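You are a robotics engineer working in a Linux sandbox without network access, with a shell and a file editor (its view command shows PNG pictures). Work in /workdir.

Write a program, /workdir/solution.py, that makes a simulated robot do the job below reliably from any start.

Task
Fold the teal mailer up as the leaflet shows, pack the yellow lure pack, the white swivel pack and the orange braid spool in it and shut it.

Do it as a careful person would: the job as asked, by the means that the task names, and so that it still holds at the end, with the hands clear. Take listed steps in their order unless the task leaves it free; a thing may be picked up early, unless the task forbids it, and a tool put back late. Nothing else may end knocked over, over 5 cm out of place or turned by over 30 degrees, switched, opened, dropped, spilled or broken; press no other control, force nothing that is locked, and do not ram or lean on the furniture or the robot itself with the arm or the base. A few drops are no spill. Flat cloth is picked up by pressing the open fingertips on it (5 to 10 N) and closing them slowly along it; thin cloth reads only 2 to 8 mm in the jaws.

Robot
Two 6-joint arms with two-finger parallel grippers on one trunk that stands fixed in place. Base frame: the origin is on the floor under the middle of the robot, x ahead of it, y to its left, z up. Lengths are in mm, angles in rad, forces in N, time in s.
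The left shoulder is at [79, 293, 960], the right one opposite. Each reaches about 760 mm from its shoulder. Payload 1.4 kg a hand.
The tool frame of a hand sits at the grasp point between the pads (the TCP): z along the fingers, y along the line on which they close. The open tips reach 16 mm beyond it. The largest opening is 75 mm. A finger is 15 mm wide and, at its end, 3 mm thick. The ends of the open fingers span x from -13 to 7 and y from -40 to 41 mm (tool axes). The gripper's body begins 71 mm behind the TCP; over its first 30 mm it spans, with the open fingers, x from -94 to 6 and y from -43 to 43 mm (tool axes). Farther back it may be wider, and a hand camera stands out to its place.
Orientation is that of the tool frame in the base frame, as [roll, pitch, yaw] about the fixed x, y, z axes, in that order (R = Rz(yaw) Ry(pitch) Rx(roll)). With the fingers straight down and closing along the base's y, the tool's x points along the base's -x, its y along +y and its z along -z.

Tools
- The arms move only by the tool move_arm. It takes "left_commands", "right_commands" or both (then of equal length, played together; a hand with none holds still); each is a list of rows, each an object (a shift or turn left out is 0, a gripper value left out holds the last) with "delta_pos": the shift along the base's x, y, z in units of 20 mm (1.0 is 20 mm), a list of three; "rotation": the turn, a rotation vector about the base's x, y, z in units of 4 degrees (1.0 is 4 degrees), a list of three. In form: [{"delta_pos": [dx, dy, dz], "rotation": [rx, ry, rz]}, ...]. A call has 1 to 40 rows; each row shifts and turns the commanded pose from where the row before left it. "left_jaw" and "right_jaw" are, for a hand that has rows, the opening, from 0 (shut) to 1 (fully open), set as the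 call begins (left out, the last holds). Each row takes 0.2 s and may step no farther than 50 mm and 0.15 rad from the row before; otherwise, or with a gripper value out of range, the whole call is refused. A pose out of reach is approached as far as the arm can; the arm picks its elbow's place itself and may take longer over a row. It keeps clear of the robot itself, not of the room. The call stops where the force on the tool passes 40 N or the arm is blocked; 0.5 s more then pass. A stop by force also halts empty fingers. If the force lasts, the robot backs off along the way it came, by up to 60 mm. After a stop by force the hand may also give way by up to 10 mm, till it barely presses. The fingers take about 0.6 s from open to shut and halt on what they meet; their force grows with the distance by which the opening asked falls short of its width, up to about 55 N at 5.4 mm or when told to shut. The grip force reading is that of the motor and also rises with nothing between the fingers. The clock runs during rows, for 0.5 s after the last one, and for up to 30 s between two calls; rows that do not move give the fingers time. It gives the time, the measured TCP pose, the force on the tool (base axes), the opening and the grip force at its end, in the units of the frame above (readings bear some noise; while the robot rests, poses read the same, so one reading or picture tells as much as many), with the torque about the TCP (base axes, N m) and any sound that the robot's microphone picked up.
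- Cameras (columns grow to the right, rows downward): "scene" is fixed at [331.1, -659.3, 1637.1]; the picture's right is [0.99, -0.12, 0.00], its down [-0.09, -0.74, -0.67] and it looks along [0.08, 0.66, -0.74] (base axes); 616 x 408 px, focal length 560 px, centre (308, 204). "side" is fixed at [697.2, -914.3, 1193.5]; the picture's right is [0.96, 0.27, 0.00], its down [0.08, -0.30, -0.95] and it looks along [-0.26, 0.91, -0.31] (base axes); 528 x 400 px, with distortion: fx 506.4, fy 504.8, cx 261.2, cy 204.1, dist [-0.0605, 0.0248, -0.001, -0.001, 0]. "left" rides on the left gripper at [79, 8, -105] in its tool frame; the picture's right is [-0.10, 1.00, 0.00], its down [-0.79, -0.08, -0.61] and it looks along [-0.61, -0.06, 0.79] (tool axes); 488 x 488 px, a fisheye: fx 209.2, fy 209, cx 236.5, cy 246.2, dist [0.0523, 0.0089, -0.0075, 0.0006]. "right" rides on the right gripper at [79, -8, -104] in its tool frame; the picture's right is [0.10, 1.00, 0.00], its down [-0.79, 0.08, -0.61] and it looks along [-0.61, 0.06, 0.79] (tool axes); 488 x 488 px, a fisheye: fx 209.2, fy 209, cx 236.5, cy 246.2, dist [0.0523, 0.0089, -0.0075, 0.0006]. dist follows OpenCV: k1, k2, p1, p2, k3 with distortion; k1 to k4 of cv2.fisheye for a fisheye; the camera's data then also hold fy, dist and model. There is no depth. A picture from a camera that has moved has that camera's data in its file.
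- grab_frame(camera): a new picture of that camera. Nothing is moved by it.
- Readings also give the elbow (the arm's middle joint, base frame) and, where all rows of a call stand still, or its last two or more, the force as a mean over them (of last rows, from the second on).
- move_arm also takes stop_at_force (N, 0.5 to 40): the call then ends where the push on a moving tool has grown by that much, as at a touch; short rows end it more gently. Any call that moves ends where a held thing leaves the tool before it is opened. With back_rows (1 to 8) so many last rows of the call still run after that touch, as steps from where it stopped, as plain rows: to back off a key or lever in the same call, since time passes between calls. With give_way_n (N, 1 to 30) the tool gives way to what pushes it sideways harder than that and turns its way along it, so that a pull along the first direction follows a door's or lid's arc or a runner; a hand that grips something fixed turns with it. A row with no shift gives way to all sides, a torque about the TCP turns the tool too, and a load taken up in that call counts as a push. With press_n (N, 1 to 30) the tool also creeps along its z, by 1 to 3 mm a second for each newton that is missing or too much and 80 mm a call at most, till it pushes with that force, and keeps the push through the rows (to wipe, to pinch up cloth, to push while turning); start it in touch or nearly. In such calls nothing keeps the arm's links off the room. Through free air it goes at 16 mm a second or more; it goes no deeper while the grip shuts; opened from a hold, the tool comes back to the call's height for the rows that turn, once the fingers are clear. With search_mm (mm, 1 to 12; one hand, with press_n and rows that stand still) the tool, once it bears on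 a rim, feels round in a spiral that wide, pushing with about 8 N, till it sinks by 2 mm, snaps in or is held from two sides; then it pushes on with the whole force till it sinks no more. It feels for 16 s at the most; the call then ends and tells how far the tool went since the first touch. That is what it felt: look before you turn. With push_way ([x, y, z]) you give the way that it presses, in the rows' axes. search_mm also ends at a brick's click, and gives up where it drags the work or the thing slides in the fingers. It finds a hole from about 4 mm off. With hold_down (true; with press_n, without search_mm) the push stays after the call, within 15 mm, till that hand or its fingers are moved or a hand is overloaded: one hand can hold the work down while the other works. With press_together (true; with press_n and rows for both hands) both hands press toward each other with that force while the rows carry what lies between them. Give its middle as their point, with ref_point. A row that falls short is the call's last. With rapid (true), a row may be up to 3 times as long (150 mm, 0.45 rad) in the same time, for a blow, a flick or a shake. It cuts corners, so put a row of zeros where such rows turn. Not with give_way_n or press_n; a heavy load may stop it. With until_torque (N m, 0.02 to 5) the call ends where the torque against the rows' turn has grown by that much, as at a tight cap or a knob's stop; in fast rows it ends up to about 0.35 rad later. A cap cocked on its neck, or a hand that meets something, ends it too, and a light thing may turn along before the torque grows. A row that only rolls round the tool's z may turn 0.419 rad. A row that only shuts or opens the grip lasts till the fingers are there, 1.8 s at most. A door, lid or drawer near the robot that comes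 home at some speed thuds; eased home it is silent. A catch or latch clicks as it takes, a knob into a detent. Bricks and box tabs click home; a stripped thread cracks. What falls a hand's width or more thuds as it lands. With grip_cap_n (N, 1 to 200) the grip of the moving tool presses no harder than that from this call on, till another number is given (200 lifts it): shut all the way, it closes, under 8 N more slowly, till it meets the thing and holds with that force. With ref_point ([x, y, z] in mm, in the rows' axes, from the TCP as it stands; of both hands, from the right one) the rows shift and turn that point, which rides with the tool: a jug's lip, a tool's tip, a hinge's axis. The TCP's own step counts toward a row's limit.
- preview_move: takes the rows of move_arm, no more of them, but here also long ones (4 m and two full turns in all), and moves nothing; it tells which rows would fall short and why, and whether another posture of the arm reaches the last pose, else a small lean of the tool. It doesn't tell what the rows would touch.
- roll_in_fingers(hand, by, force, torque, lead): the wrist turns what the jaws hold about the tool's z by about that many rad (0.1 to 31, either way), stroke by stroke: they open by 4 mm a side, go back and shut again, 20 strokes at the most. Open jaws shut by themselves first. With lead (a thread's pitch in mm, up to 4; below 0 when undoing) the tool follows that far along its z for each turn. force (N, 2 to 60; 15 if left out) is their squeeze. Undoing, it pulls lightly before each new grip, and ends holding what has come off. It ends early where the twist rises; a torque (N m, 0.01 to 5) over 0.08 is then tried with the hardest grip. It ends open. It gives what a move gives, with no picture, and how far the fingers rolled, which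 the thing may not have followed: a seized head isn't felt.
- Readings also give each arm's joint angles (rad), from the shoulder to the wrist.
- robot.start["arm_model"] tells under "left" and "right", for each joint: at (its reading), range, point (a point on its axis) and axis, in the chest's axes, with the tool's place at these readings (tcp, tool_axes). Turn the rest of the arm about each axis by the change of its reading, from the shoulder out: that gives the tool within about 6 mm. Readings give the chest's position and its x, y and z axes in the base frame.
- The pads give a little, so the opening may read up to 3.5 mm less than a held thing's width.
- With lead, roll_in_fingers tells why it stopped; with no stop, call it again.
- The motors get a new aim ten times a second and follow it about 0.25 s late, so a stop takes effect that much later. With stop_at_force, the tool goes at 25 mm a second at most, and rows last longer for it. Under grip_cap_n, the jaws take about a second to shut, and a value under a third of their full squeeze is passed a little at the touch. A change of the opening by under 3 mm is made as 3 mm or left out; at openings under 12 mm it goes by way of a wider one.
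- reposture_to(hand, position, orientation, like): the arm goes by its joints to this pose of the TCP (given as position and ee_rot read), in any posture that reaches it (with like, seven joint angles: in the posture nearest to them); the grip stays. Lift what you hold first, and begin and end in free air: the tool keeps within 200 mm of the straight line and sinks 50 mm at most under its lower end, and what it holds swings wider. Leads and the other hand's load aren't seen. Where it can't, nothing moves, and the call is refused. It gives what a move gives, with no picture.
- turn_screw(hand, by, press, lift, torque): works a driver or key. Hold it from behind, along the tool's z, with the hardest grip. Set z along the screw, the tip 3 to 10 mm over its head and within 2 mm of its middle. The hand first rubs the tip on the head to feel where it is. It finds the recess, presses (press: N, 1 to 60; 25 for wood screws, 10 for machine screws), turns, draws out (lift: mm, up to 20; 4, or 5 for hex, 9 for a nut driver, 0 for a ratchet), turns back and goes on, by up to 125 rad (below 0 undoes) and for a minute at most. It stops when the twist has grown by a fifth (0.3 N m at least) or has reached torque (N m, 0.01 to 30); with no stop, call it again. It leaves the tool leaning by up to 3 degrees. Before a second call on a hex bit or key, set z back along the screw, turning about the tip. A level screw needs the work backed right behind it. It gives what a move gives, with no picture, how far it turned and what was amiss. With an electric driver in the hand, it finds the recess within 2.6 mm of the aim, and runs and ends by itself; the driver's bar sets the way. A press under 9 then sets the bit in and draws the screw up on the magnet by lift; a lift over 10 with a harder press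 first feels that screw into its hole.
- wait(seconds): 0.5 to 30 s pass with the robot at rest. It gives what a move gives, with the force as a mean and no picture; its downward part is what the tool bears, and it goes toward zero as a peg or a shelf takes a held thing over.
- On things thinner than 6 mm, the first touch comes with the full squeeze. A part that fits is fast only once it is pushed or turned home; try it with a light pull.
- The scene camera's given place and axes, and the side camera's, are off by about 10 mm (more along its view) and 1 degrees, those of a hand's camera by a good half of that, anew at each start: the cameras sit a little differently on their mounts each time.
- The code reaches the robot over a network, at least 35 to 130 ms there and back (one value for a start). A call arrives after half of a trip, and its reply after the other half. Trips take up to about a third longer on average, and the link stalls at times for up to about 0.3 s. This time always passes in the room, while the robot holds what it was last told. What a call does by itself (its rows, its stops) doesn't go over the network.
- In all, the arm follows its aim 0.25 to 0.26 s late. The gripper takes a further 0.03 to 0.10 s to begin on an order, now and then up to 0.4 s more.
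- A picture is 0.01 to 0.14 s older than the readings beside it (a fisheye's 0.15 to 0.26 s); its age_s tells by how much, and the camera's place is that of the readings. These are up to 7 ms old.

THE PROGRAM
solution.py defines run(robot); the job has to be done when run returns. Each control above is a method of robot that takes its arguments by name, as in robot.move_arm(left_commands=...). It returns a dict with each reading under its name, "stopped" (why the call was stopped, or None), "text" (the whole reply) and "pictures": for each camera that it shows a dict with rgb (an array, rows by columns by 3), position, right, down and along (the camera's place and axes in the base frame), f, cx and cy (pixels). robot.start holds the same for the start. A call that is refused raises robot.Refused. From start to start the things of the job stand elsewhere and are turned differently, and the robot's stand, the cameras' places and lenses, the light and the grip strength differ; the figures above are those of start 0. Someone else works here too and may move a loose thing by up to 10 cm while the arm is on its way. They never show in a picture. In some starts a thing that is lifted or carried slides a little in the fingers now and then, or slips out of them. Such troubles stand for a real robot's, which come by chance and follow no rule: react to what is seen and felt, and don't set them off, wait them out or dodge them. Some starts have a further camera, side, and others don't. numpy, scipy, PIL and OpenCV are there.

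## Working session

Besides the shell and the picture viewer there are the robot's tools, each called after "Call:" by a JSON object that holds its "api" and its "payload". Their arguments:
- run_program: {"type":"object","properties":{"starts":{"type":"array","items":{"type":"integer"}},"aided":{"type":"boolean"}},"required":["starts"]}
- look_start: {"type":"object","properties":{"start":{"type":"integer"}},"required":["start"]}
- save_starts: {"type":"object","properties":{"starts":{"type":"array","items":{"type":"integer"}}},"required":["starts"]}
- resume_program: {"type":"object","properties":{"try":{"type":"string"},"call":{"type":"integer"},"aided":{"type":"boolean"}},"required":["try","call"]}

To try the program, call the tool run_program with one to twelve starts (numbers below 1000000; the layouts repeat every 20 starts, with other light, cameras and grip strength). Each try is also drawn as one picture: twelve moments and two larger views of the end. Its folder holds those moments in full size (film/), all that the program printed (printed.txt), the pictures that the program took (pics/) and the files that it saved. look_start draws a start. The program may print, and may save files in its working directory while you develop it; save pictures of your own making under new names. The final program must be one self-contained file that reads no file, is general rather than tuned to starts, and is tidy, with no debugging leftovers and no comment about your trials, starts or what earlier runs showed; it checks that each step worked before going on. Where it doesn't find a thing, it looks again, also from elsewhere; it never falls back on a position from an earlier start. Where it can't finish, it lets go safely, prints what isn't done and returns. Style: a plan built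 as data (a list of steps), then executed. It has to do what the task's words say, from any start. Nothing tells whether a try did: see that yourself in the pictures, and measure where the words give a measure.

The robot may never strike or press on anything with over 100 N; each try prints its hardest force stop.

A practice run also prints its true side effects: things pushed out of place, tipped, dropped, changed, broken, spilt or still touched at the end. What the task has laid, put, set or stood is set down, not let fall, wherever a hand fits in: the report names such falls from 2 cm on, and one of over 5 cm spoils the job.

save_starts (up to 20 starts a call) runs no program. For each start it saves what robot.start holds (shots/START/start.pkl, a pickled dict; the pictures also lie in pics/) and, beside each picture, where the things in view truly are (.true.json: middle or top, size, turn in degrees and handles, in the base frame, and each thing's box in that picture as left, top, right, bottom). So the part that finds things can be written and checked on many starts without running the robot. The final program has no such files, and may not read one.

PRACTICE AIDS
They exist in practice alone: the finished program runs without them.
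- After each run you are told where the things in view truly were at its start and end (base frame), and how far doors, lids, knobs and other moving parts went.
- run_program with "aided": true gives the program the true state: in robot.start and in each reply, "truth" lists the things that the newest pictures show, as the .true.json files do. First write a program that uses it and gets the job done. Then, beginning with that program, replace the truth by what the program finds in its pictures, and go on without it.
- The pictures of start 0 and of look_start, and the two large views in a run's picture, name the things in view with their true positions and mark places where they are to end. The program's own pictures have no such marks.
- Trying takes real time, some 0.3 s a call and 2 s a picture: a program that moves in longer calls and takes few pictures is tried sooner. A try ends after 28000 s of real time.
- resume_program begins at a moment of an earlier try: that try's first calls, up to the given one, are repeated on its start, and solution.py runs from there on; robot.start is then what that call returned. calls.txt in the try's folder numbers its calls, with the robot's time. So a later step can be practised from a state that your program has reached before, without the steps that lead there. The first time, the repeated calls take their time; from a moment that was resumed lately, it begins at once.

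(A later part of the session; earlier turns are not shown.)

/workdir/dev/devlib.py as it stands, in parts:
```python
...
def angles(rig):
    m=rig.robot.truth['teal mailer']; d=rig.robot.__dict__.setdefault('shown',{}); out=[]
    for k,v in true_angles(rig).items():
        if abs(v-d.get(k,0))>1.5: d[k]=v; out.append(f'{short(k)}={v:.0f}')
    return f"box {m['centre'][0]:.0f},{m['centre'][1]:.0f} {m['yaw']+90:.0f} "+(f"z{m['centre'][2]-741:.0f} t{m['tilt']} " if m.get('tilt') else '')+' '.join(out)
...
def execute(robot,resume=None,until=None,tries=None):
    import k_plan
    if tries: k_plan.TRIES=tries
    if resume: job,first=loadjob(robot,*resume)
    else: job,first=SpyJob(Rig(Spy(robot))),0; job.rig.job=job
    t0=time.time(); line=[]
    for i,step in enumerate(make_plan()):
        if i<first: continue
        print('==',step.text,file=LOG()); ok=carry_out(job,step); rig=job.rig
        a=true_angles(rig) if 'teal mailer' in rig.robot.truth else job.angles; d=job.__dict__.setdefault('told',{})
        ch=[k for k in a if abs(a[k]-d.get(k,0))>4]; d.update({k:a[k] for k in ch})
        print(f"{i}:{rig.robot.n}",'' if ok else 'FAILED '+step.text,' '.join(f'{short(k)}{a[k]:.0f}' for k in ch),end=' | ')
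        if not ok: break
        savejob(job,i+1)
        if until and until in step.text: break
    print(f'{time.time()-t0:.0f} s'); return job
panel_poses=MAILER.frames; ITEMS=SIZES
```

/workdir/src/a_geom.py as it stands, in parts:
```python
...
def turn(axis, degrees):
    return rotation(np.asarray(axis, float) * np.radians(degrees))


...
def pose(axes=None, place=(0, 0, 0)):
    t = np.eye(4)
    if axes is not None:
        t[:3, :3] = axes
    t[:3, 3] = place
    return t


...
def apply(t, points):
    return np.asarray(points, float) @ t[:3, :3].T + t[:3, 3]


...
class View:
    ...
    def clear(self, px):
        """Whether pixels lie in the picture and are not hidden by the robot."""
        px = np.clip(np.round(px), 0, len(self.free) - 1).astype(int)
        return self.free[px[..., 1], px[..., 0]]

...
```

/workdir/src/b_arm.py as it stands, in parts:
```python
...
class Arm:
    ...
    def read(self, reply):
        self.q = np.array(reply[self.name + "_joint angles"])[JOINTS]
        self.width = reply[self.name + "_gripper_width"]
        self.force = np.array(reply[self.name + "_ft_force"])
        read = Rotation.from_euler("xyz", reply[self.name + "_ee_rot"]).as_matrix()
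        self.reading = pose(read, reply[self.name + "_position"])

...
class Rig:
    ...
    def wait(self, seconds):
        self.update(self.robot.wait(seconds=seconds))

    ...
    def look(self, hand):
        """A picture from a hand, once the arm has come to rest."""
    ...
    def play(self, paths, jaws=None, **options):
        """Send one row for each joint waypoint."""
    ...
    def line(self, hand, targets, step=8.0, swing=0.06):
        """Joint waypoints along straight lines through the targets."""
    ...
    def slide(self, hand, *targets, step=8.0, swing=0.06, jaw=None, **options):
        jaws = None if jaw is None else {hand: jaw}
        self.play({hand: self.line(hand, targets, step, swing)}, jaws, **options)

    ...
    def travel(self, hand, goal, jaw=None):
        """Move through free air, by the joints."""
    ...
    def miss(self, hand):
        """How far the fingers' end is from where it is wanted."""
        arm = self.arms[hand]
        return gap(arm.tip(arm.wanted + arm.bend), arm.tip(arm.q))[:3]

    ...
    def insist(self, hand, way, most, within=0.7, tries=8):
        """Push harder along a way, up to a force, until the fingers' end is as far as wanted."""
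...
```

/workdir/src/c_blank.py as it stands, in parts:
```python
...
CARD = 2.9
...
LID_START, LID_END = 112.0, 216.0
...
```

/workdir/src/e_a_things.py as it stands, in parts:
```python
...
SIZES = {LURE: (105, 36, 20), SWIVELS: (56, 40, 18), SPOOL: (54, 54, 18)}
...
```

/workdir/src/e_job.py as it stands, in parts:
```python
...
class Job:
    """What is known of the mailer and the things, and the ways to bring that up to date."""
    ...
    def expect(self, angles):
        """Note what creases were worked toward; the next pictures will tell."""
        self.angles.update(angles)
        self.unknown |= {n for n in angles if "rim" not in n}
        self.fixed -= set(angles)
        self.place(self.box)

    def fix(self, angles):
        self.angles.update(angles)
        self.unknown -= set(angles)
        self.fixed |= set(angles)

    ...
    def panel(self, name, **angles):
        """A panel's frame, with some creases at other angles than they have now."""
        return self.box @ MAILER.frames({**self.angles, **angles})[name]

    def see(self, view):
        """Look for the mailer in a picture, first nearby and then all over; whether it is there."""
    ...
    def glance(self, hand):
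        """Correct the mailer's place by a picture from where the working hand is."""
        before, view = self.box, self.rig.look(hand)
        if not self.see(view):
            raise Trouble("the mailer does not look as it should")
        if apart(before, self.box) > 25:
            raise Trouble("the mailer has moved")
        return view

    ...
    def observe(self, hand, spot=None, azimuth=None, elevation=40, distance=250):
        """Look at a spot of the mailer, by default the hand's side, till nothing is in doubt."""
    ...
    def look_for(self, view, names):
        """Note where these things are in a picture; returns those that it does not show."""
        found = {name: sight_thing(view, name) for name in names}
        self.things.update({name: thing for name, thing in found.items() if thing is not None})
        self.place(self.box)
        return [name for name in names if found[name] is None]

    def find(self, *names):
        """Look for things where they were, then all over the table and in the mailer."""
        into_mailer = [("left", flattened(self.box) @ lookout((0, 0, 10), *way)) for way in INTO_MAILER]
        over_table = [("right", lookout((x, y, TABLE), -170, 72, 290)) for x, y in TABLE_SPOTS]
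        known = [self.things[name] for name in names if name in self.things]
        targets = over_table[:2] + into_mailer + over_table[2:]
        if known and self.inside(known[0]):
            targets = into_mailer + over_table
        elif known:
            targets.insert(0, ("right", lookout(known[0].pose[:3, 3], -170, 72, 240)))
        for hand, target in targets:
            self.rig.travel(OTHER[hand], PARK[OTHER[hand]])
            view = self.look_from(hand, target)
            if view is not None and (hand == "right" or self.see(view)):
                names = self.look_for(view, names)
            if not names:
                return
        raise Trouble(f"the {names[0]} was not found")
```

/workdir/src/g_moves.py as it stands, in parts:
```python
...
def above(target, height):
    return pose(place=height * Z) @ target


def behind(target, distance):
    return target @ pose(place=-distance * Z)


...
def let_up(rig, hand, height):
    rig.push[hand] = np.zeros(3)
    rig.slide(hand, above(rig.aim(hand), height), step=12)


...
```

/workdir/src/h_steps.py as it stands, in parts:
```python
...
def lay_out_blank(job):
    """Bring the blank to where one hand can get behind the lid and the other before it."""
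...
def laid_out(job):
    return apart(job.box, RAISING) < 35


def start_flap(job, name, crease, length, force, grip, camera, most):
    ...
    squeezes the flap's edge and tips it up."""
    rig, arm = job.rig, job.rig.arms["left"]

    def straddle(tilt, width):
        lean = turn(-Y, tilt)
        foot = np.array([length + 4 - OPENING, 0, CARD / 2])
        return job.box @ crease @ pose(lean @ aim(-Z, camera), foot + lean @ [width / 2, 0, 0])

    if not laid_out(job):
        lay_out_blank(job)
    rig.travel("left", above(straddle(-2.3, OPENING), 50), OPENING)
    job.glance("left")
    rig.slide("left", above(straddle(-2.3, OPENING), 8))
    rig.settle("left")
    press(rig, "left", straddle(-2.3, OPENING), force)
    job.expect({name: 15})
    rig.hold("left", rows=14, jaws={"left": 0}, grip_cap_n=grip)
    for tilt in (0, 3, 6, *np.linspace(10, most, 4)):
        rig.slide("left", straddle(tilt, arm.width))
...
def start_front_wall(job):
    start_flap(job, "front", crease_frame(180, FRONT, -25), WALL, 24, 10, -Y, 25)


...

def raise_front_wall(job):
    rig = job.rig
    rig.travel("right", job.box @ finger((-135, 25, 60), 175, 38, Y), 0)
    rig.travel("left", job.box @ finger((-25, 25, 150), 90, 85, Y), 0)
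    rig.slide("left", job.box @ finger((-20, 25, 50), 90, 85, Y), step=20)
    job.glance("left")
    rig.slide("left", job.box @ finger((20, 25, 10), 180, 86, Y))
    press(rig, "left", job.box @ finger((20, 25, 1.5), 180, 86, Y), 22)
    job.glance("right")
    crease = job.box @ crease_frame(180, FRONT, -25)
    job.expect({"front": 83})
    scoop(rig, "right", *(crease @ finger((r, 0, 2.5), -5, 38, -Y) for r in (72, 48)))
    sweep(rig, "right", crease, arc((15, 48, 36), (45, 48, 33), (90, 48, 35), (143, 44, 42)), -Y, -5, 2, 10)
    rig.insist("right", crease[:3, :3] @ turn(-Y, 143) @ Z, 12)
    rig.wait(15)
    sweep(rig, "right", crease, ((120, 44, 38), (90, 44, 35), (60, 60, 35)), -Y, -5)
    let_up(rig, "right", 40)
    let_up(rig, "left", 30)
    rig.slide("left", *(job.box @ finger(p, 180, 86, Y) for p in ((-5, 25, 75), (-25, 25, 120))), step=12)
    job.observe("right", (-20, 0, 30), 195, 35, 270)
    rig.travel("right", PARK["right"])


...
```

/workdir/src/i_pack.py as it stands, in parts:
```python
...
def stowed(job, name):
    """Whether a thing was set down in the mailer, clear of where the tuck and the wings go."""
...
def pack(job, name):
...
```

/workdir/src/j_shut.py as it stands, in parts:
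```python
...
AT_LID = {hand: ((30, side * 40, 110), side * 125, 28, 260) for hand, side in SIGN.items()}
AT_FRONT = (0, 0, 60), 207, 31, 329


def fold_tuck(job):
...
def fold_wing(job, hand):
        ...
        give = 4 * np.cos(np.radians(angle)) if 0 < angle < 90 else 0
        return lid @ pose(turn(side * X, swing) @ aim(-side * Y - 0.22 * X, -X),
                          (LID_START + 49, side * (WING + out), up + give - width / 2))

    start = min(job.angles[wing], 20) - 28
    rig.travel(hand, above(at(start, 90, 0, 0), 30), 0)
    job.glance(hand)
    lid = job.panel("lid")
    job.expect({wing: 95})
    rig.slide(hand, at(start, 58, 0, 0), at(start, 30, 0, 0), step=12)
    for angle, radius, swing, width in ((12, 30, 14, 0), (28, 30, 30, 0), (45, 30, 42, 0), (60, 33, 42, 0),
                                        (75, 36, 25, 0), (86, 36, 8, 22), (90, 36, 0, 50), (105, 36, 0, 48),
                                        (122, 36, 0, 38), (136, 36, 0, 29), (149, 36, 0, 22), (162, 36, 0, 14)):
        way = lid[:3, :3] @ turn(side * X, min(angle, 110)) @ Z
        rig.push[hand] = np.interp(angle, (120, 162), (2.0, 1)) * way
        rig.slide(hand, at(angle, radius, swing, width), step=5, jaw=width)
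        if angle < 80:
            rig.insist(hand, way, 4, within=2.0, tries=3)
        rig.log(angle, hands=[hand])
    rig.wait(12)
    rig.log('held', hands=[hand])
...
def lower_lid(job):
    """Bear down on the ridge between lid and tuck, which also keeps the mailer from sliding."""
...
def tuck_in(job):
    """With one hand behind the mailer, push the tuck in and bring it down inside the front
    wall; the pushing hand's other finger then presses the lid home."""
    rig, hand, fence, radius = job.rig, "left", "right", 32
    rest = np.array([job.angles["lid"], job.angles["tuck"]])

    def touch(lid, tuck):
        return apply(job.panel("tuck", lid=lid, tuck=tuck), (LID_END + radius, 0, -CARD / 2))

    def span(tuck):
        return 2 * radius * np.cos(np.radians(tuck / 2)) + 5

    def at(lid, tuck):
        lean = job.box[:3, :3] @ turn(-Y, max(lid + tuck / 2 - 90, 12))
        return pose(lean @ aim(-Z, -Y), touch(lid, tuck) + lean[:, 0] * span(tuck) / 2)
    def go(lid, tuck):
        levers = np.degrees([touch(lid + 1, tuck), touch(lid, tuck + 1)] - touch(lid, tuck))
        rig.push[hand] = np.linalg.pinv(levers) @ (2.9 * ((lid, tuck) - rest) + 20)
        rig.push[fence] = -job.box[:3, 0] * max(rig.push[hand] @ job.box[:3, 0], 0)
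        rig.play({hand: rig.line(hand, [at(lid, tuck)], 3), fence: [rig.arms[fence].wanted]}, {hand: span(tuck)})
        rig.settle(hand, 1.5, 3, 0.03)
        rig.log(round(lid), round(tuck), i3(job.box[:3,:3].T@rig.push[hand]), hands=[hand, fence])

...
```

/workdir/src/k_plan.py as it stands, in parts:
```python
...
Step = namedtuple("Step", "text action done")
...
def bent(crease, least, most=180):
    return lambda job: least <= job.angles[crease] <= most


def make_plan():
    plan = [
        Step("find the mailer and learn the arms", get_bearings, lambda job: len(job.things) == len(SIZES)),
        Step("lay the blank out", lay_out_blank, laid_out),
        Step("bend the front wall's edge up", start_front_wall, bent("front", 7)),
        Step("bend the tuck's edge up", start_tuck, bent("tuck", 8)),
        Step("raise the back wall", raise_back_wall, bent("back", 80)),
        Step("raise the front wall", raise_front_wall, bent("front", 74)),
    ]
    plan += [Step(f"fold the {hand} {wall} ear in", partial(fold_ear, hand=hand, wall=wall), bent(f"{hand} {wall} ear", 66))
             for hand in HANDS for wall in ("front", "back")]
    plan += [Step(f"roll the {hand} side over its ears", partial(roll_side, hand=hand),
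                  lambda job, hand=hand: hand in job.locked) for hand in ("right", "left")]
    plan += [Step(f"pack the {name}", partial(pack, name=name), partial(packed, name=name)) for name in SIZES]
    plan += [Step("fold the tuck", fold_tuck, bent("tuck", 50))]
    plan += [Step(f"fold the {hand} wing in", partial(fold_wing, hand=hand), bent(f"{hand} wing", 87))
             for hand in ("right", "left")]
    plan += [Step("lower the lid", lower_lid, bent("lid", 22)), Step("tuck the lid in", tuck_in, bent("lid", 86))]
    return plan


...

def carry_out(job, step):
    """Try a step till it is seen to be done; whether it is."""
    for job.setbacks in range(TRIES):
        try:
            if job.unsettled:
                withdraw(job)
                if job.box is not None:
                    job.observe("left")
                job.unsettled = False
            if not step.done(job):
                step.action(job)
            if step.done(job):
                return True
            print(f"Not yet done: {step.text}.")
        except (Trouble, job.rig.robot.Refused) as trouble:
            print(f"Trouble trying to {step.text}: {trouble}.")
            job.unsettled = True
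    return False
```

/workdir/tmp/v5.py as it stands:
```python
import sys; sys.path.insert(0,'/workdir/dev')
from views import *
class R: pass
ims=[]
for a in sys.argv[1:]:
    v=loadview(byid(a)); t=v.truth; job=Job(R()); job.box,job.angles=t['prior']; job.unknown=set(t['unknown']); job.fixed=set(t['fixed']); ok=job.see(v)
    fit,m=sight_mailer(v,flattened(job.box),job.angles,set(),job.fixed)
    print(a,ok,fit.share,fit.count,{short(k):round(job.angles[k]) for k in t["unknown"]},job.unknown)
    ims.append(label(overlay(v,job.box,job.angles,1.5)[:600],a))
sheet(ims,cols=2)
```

Call:
{"api": "resume_program", "payload": {"try": "064_start5", "call": 894, "aided": true}}

```text
start 5: the program ran to its end; ended at 1492 s after 84 calls; force stops 0; side effects: none; picture: runs/065_start5/film.png
truly, at the start (base frame, mm): teal mailer middle [382.0, 134.0, 741.0], turned -77.0 degrees; yellow lure pack middle [496.0, -172.0, 762.0], turned -82.0 degrees; teal mailer inside top [386.0, 135.0, 743.0], turned -77.0 degrees; white swivel pack middle [359.0, -201.0, 761.0], turned -82.0 degrees; orange braid spool middle [426.0, -161.0, 761.0], turned -82.0 degrees; teal mailer front wall middle [301.0, 116.0, 741.0], turned to 0.0 degrees (shut 90.0, open 0.0); teal mailer left front ear middle [277.0, 227.0, 741.0], turned to -0.0 degrees (shut 90.0, open 0.0); teal mailer right front ear middle [327.0, 5.0, 741.0], turned to -0.0 degrees (shut 90.0, open 0.0); teal mailer left outer wall middle [355.0, 253.0, 741.0], turned to -0.0 degrees (shut 90.0, open 0.0); teal mailer right outer wall middle [409.0, 14.0, 741.0], turned to -0.0 degrees (shut 90.0, open 0.0); teal mailer left wall top middle [348.0, 285.0, 741.0], turned to 0.0 degrees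 (shut 90.0, open 0.0); teal mailer back wall middle [463.0, 152.0, 741.0], turned to -0.0 degrees (shut 90.0, open 0.0); teal mailer right wall top middle [416.0, -17.0, 741.0], turned to 0.0 degrees (shut 90.0, open 0.0); teal mailer left back ear middle [437.0, 262.0, 741.0], turned to 0.0 degrees (shut 90.0, open 0.0); teal mailer left inner wall middle [341.0, 316.0, 741.0], turned to 0.0 degrees (shut 90.0, open 0.0); teal mailer right back ear middle [486.0, 41.0, 741.0], turned to 0.0 degrees (shut 90.0, open 0.0)
truly, at the end (base frame, mm): teal mailer middle [402.0, 78.0, 741.0], turned -178.0 degrees; yellow lure pack middle [394.0, 45.0, 753.0], turned -178.0 degrees; teal mailer inside top [402.0, 74.0, 743.0], turned -178.0 degrees; white swivel pack middle [366.0, 92.0, 752.0], turned -177.0 degrees; orange braid spool middle [433.0, 92.0, 752.0], turned -169.0 degrees; teal mailer back wall middle [404.0, 25.0, 771.0], turned to 91.3 degrees (shut 90.0, open 0.0); teal mailer lid middle [402.0, 78.0, 797.0], turned to 91.2 degrees (shut 90.0, open 0.0); teal mailer right back ear middle [313.0, 45.0, 769.0], turned to 89.5 degrees (shut 90.0, open 0.0); teal mailer left back ear middle [493.0, 52.0, 769.0], turned to 89.5 degrees (shut 90.0, open 0.0); teal mailer right lid wing middle [324.0, 75.0, 776.0], turned to 98.9 degrees (shut 90.0, open 0.0); teal mailer left lid wing middle [481.0, 81.0, 776.0], turned to 99.1 degrees (shut 90.0, open 0.0); teal mailer right wall top middle [312.0, 75.0, 800.0], turned to 89.9 degrees (shut 90.0, open 0.0); teal mailer left wall top middle [492.0, 82.0, 799.0], turned to 91.7 degrees (shut 90.0, open 0.0); teal mailer right inner wall middle [316.0, 75.0, 771.0], turned to 89.4 degrees (shut 90.0, open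 0.0); teal mailer left inner wall middle [489.0, 81.0, 771.0], turned to 87.6 degrees (shut 90.0, open 0.0); order board middle [429.0, -181.0, 746.0], turned -82.0 degrees
truly, parts that move: teal mailer front wall turns from 90 (shut) to 0 (open) degrees: 0 at the start, 0 to 142.1 on the way, 89.1 at the end; teal mailer left front ear turns from 90 (shut) to 0 (open) degrees: -0 at the start, -15.8 to 142.5 on the way, 89.5 at the end; teal mailer right front ear turns from 90 (shut) to 0 (open) degrees: -0 at the start, -15.8 to 139.2 on the way, 89.5 at the end; teal mailer left outer wall turns from 90 (shut) to 0 (open) degrees: -0 at the start, -0.1 to 90.4 on the way, 89.5 at the end; teal mailer right outer wall turns from 90 (shut) to 0 (open) degrees: -0 at the start, -0.8 to 90.4 on the way, 89.5 at the end; teal mailer left wall top turns from 90 (shut) to 0 (open) degrees: 0 at the start, 0 to 98.9 on the way, 91.7 at the end; teal mailer back wall turns from 90 (shut) to 0 (open) degrees: -0 at the start, -0 to 159.7 on the way, 91.3 at the end; teal mailer right wall top turns from 90 (shut) to 0 (open) degrees: 0 at the start, -0.1 to 96.6 on the way, 89.9 at the end
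18:926  l34 | STOP 968 tuck_in:163 stopped in row 3 (left hand): the held thing left the tool; the commanded pose is now the 
19:978  l91 t88 | 76 s
```

```bash
cd /workdir; cut -c1-170 runs/065_start5/log.txt; ls runs/065_start5 runs/065_start5/film
```

```text
== lower the lid
. 903 see l bring_to_shut:81   e 1,19,-3 0,0,0  box 404,73 -88 f=90 b=90 t=59 lfe=90 lbe=90 lo=90 lr=92 li=87 lw=100 rfe=90 rbe=90 ro=90 rr=90 ri=89 rw=99
. 906 see l lower_lid:94   e 1,19,-1 0,-1,0  box 404,73 -88 
. 926 see l lower_lid:108   e 1,19,-3 0,0,0 l~37/34 box 402,74 -88 l=34
== tuck the lid in
. 929 see r tuck_in:137   e -7,20,-2 0,0,0  box 402,74 -88 
. 939 see l tuck_in:143   e -5,19,0 0,0,0  box 402,75 -88 
. 947 45 68 1,0,-1 l -21,19,130 m 0,1,0 w60 f 1,3,1 r 53,23,44 m 1,2,0 w0 f 2,-3,2 box 402,75 -88 l=42 t=70
. 951 52 78 2,0,-1 l -28,19,109 m -1,1,-2 w55 f 0,0,-1 r 53,23,44 m 1,2,1 w0 f 2,-1,1 box 402,75 -88 l=50 t=81
. 955 53 90 3,0,-2 l -29,19,103 m -1,-1,-2 w51 f -3,1,1 r 53,23,44 m 0,2,0 w0 f 5,-2,1 box 402,75 -88 t=89
. 956 54 102 4,0,-2 l -24,18,100 m 1,0,0 w45 f -3,2,3 r 52,23,44 m 0,2,0 w0 f 5,-2,1 box 402,75 -88 t=103
. 958 55 114 5,0,-2 l -20,19,97 m 1,0,0 w40 f -3,1,1 r 53,23,44 m 0,2,0 w0 f 6,-2,2 box 402,76 -88 l=52 t=116
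. 961 59 114 5,0,-2 l -23,18,91 m 1,-1,0 w40 f -4,2,2 r 53,23,45 m 0,3,1 w0 f 7,-2,2 box 402,76 -88 l=57
. 963 63 114 5,0,-2 l -25,19,87 m 1,0,0 w40 f -5,-2,3 r 53,24,45 m 0,3,1 w0 f 6,-1,1 box 402,76 -88 l=60
. 964 67 114 5,0,-2 l -27,19,81 m 1,0,-1 w40 f -4,-1,3 r 53,24,45 m 0,3,1 w0 f 6,0,1 box 402,76 -88 l=65
. 967 69 l -27,19,76 m 2,-1,-2 w41 f -3,-2,4 box 402,76 -88 
. 969 73 l -33,21,74 m 0,1,-2 w40 f -3,-2,2 box 402,76 -88 l=71 t=106
. 970 78 l -36,21,69 m 2,1,-4 w46 f 0,-3,4 box 402,77 -88 l=77 t=100
. 971 84 l -39,21,64 m 5,2,-5 w50 f -1,-2,3 box 402,77 -88 l=84 t=95
. 972 91 l -38,20,59 m 7,1,-5 w50 f -1,-2,3 box 402,78 -88 l=91 t=88
. 972 shut l -38,20,59 m 7,1,-5 w50 f -1,-2,3 box 402,78 -88 
. 978 see l tuck_in:172   e 0,20,-2 0,0,0 l~86/91 t~43/88 box 402,78 -88 
runs/065_start5:
arms.pkl
calls.txt
ck_926.pkl
ck_978.pkl
film
film.png
log.txt
paths.pkl
pics
printed.txt
solution.py
v0903.view
v0906.view
v0926.view
v0929.view
v0939.view
v0960.view
v0966.view
v0978.view

runs/065_start5/film:
00_0s.png
01_49s.png
02_90s.png
03_151s.png
04_239s.png
05_347s.png
06_536s.png
07_701s.png
08_870s.png
09_1073s.png
10_1255s.png
11_1492s.png
```

View /workdir/runs/065_start5/film.png

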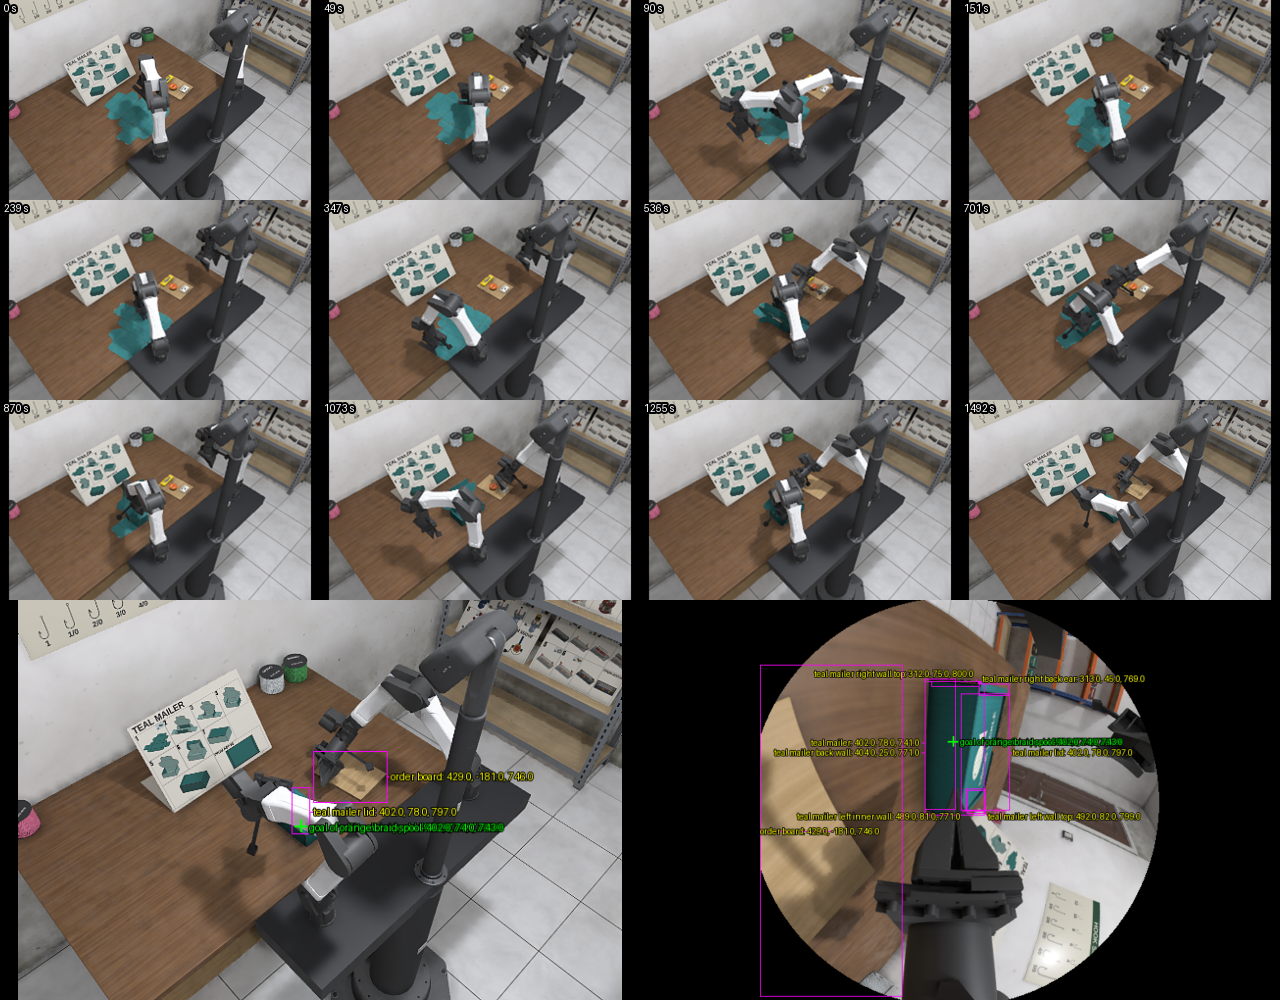

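```bash
cd /workdir/dev; S=1.4 C=3 K=60,0,430,330 python views.py 65:926 65:929 65:939 65:960 65:966 65:978; cp ../tmp/a.png ../tmp/b.png; cd ..; python tmp/v5.py 65:978 65:926
```

```text
65:978 True 0.892018779342723 190 {'l': 86, 't': 43} set()
65:926 True 0.8737864077669902 360 {'l': 37} set()
```

View /workdir/tmp/b.png

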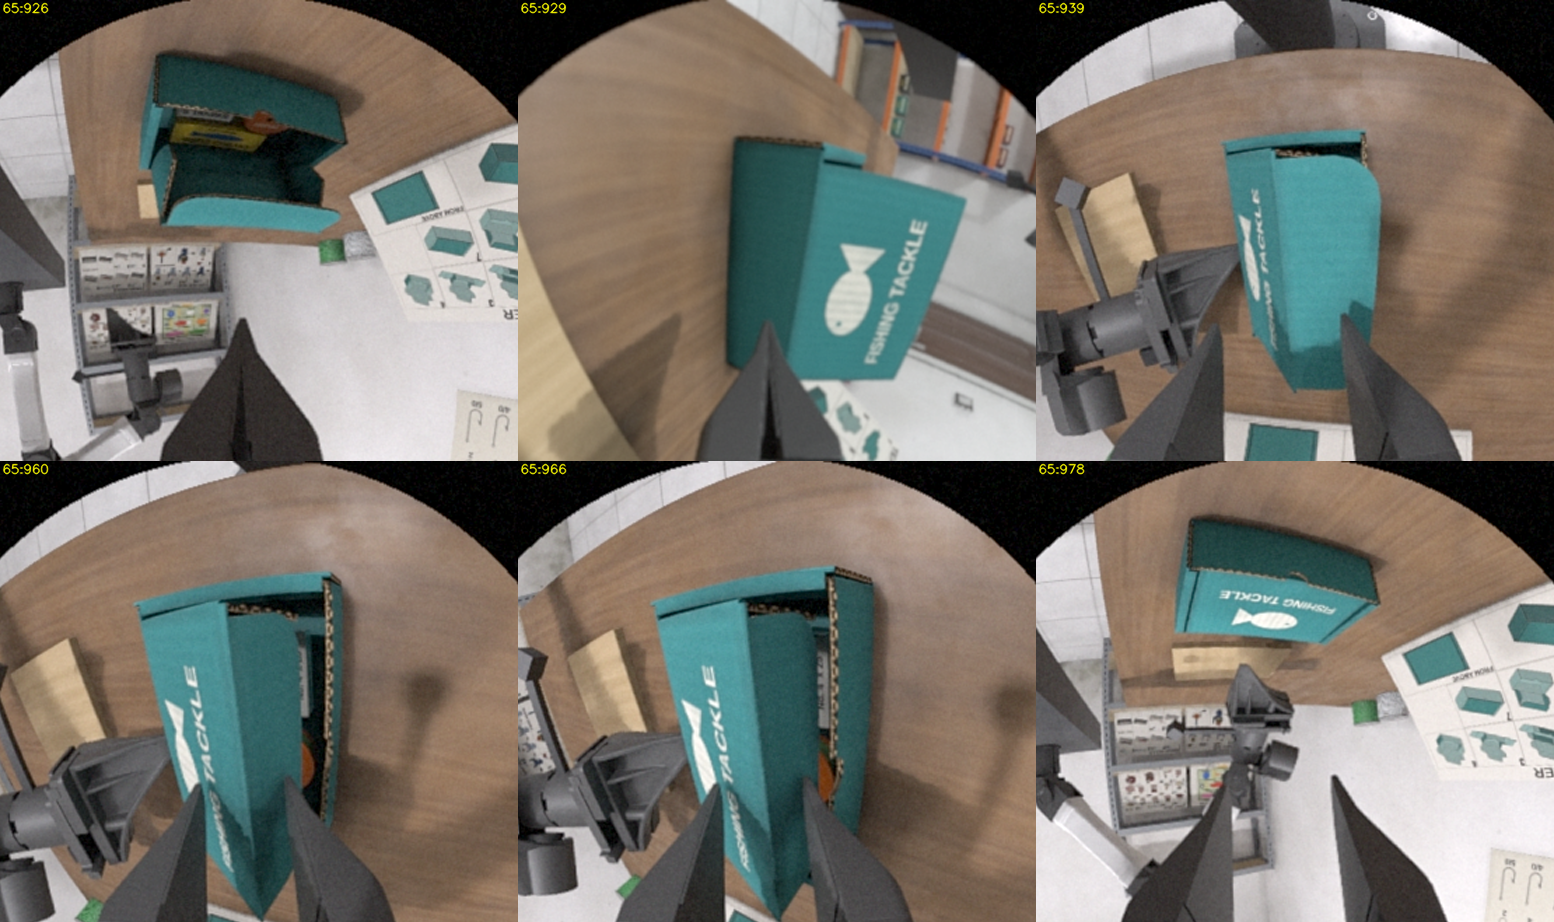

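View /workdir/tmp/a.png

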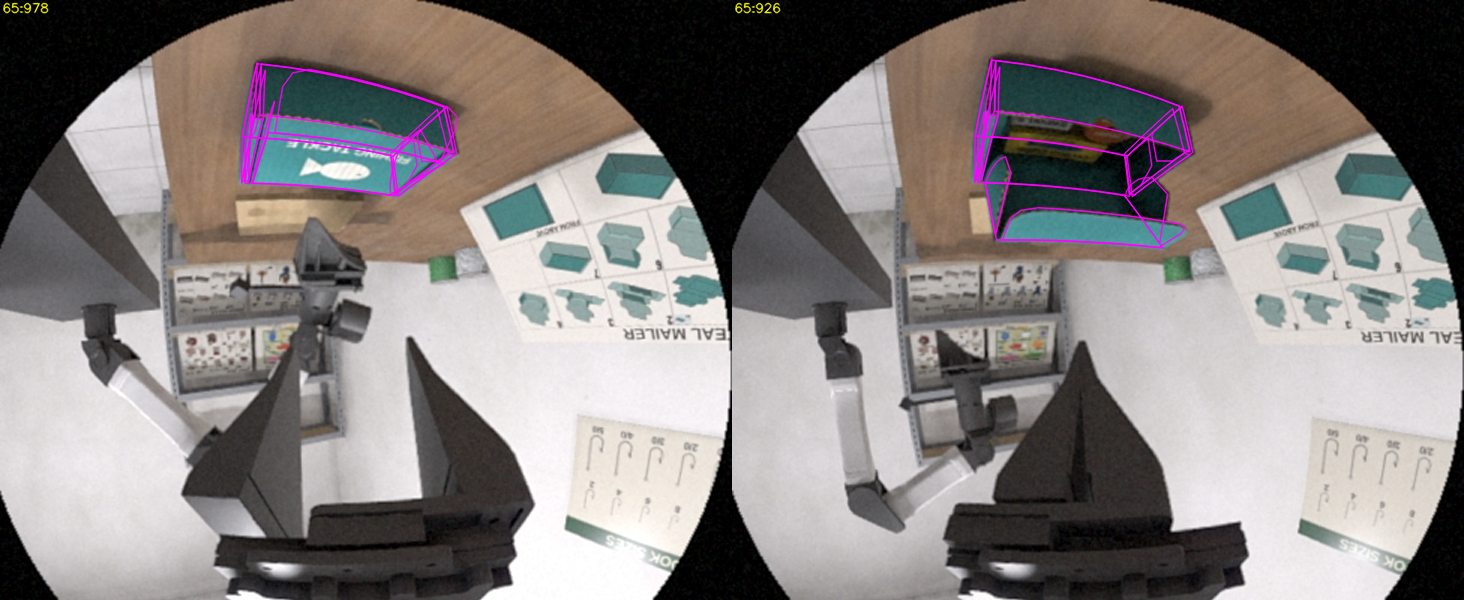

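```bash
cd /workdir/runs; cut -c1-150 064_start5/log.txt | sed -n '5,45p'
```

```text
== lay the blank out
. 110 see l lay_out_blank:50   e 20,0,-2 0,0,0  box 382,134 13 
. 120 see l lay_out_blank:50   e 20,1,-2 0,0,1  box 341,166 11 
. 133 see l lay_out_blank:50   e 11,-12,-2 0,0,0  box 280,228 60 
. 143 see l lay_out_blank:50   e 11,-15,-3 0,0,0  box 338,176 62 
. 153 see l lay_out_blank:50   e 11,-14,-3 0,0,0  box 354,163 63 
. 165 see l lay_out_blank:50   e -1,-18,-2 0,0,1  box 288,163 99 
. 175 see l lay_out_blank:50   e -1,-19,-2 0,0,1  box 347,157 103 
== bend the front wall's edge up
. 178 see l start_flap:78   e -3,-19,-2 0,0,1  box 347,157 103 
. 189 0 l -78,2,2 m -1,-3,2 w68 f -3,1,24 box 347,155 103 f=2
. 190 3 l -78,2,4 m -2,-4,2 w68 f -4,-1,24 box 347,155 103 f=5
. 191 6 l -77,2,5 m -1,-4,2 w68 f -4,1,24 box 347,155 103 f=9
. 192 10.0 l -76,3,8 m 0,-3,2 w68 f -5,2,24 box 347,155 103 f=13
. 193 15.0 l -76,3,10 m 0,-3,1 w66 f -3,1,24 box 347,155 103 f=19
. 194 20.0 l -73,3,12 m 0,-3,1 w65 f -4,2,23 box 347,155 103 f=25
. 195 25.0 l -72,3,15 m -1,-3,1 w64 f -4,1,24 box 347,155 103 f=30
. 200 see l start_flap:93   e -2,-18,0 0,0,1 f~7/9 box 348,158 103 f=9
. 203 see l start_flap:78   e -2,-18,-2 0,0,1  box 348,158 103 
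. 213 0 l -78,3,2 m -2,-3,2 w69 f -4,1,24 box 348,156 103 f=11
. 214 3 l -77,2,4 m -1,-4,3 w69 f -3,0,24 box 348,156 103 f=15
. 215 6 l -77,3,6 m -1,-3,3 w68 f -3,1,24 box 348,156 103 f=18
. 216 10.0 l -76,3,8 m 0,-3,2 w68 f -4,1,25 box 348,156 103 f=23
. 217 15.0 l -74,3,9 m 1,-3,1 w65 f -4,1,24 box 348,156 103 f=28
. 218 20.0 l -74,3,12 m -2,-3,2 w63 f -4,2,24 box 348,156 103 f=34
. 219 25.0 l -73,4,14 m -2,-3,1 w62 f -3,2,25 box 348,157 103 f=40
. 224 see l start_flap:93   e -2,-17,0 0,0,1 f~13/19 box 348,160 103 f=19
== bend the tuck's edge up
. 227 see l start_flap:78   e 0,-18,0 0,0,0  box 348,160 103 
. 238 0 l 234,-17,1 m 2,0,1 w71 f 5,0,22 box 348,161 103 
. 239 3 l 233,-17,2 m 2,-1,1 w71 f 5,1,23 box 348,161 103 t=5
. 240 6 l 232,-17,4 m 1,-1,1 w71 f 4,0,23 box 348,161 103 t=9
. 241 10.0 l 231,-17,7 m 0,-1,1 w70 f 5,2,22 box 348,161 103 t=15
. 242 13.666666666666666 l 230,-18,9 m 0,-2,1 w70 f 5,3,26 box 348,161 103 t=19
. 243 17.333333333333332 l 229,-18,11 m 0,-1,1 w69 f 4,2,26 box 348,161 103 t=24
. 244 21.0 l 228,-18,13 m -1,-1,1 w68 f 4,2,26 box 348,161 103 t=30
. 249 see l start_flap:93   e 0,-17,0 0,0,0 t~17/13 box 348,161 103 t=13
== raise the back wall
. 253 see r raise_back_wall:113   e -1,-21,0 0,0,1  box 348,161 103 
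. 258 see l raise_back_wall:115   e -2,-19,-1 0,0,1  box 348,161 103 
. 284 see l raise_back_wall:124   e -6,-18,0 0,0,-2 b~65/66 box 348,160 103 b=66 t=20
```

```bash
cd /workdir; python - <<'E'
p='src/j_shut.py'; s=open(p).read()
s=s.replace('''AT_FRONT = (0, 0, 60), 207, 31, 329
''','''AT_FRONT = (0, 0, 60), 207, 31, 329
AT_BACK = (0, 0, 60), -30, 20, 260
''')
s=s.replace('''    job.expect({wing: 95})
''','''    job.expect({wing: 94})
    most = min(157 + 5 * job.setbacks, 167)
''')
s=s.replace("(149, 36, 0, 22), (162, 36, 0, 14)):","(149, 36, 0, 22), (most, 36, 0, 112 - 0.6 * most)):")
a=s.index("    rig.look(hand)\n    for lid in (59")
s=s[:a]+'''    job.expect({"lid": 45, "tuck": 68})
    for lid in (59, 63, 67):
        go(lid, 114)

    def on_lid(lid, lean, width):
        axes = job.box[:3, :3] @ turn(-Y, lean)
        place = apply(job.panel("lid", lid=lid), (LID_START + 67 + (lid - 67) / 4, 0, -CARD / 2))
        return pose(axes @ aim(-Z, -Y), place - axes[:, 0] * width / 2)

    for lid, lean, forward, down, width in ((69, 25, 3, 3, 40), (73, 17, 1, 3.5, 40), (78, 9, 0, 4, 46),
                                            (84, 1, 0, 4, 50), (91, -6, 0, 4, 50)):
        rig.push[hand], rig.push[fence] = forward * job.box[:3, 0] - down * Z, -forward * job.box[:3, 0]
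        rig.play({hand: rig.line(hand, [on_lid(lid, lean, width)], 3), fence: [rig.arms[fence].wanted]}, {hand: width})
        rig.log(lid, hands=[hand])
        if rig.miss(hand)[2] > 9:
            break
    if lid == 91 and rig.insist(hand, -Z, 8) < 6:
        rig.wait(15)
        job.expect({"lid": 91})
        job.fix({"tuck": 89})
    rig.log('shut', hands=[hand])
    rig.push[fence] = np.zeros(3)
    let_up(rig, hand, 90)
    rig.slide(fence, behind(stop, 60))
    rig.travel(hand, PARK[hand])
    job.observe(fence, *AT_BACK)
    if job.angles["lid"] < 80:
        job.expect({"lid": job.angles["lid"], "tuck": 68})
        job.observe(hand, *AT_FRONT)
'''
s=s.replace('''    rig, hand, fence, radius = job.rig, "left", "right", 32
''','''    rig, hand, fence, radius = job.rig, "left", "right", 32
    if job.angles["lid"] < 22:
        lower_lid(job)
''')
open(p,'w').write(s)

p='src/h_steps.py'; s=open(p).read()
s=s.replace("WALL, 24, 10, -Y, 25)","WALL, 24, 10, -Y, 28)")
s=s.replace('''    if not laid_out(job):
        lay_out_blank(job)
    rig.travel("left", above(straddle''','''    if job.angles["back"] < 35 and not laid_out(job):
        lay_out_blank(job)
    rig.travel("right", PARK["right"])
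    rig.travel("left", above(straddle''')
s=s.replace('''def raise_front_wall(job):
    rig = job.rig
''','''def raise_front_wall(job):
    rig = job.rig
    if job.setbacks and job.angles["front"] < 15:
        start_front_wall(job)
''')
open(p,'w').write(s)

p='src/e_job.py'; s=open(p).read()
s=s.replace('''            if view is not None and (hand == "right" or self.see(view)):
                names = self.look_for(view, names)
''','''            if view is not None and hand == "right":
                names = self.look_for(view, names)
            elif view is not None and self.see(view):
                names = [name for name in self.look_for(view, {*names, *self.set_down}) if name in names]
''')
open(p,'w').write(s)

p='src/i_pack.py'; s=open(p).read()
s+='''

def all_stowed(job):
    return all(stowed(job, name) for name in SIZES)


def tidy_contents(job):
    for name in SIZES:
        if not stowed(job, name):
            pack(job, name)
'''
open(p,'w').write(s)

p='src/k_plan.py'; s=open(p).read()
s=s.replace('''    plan += [Step("fold the tuck", fold_tuck, bent("tuck", 50))]
''','''    plan += [Step("clear the way for the tuck and the wings", tidy_contents, all_stowed),
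             Step("fold the tuck", fold_tuck, bent("tuck", 50))]
''')
s=s.replace('''Step("tuck the lid in", tuck_in, bent("lid", 86))]''','''Step("tuck the lid in", tuck_in, bent("lid", 87))]''')
s+='''

def run(robot):
    job, plan = Job(Rig(robot)), make_plan()
    while plan and carry_out(job, plan[0]):
        plan.pop(0)
    if not carry_out(job, Step("take the hands away", withdraw, hands_clear)):
        print("The hands are not clear.")
    print("Not done: " + "; ".join(step.text for step in plan) + "." if plan else "The mailer is packed and shut.")
'''
s=s.replace('''def carry_out(job, step):''','''def hands_clear(job):
    return job.held is None and all(np.linalg.norm(gap(arm.tip(), PARK[hand])[:3]) < 40
                                    for hand, arm in job.rig.arms.items())


def carry_out(job, step):''')
open(p,'w').write(s)

p='dev/devlib.py'; s=open(p).read()
s=s.replace("    print(f'{time.time()-t0:.0f} s'); return job","    if not until: carry_out(job,Step('away',withdraw,hands_clear))\n    print(f'{time.time()-t0:.0f} s'); return job")
open(p,'w').write(s)
E
cat > dev/build.py <<'E'
"""Join the source parts into one file, without the practice logging."""
import re, sys
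PARTS = 'a_geom b_arm c_shape c_blank d_calib e_a_things e_job g_moves h_steps i_pack j_shut k_plan'.split()
text = open('/workdir/src/head.txt').read()
for i, p in enumerate(PARTS):
    s = open(f'/workdir/src/{p}.py').read()
    s = re.sub(r'^from [a-k]_\w+ import \*\n', '', s, flags=re.M)
    s = re.sub(r'^ *(job\.)?rig\.log\(.*\n', '', s, flags=re.M)
    s = re.sub(r'^.*# dev\n', '', s, flags=re.M)
    text += ('\n\n' if i else '') + s.strip('\n') + '\n'
compile(text, 'solution.py', 'exec')
open(sys.argv[1] if len(sys.argv) > 1 else '/workdir/solution.py', 'w').write(text)
print(len(text.splitlines()), 'lines; longest', max(map(len, text.splitlines())))
E
cat > src/head.txt <<'E'
"""Fold the teal mailer as its leaflet shows, pack the three things in it and shut it.

The flat blank first serves as a target from which the true geometry of arms and hand cameras
is learnt. The plan is then a list of steps. Each step begins with a picture, in which a hinged
model of the mailer is fitted, and is repeated until pictures, grip or sound show it done.
"""
E
sed -i 's/^\(        print(blank\[:3, 3\].round(1).*\)$/\1  # dev/' src/d_calib.py
python dev/build.py tmp/built.py
cat > solution.py <<'E'
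import sys; sys.path.insert(0,'/workdir/dev')
from devlib import *
def run(robot): execute(robot,tries=3)
E
```

```text
2114 lines; longest 131
```

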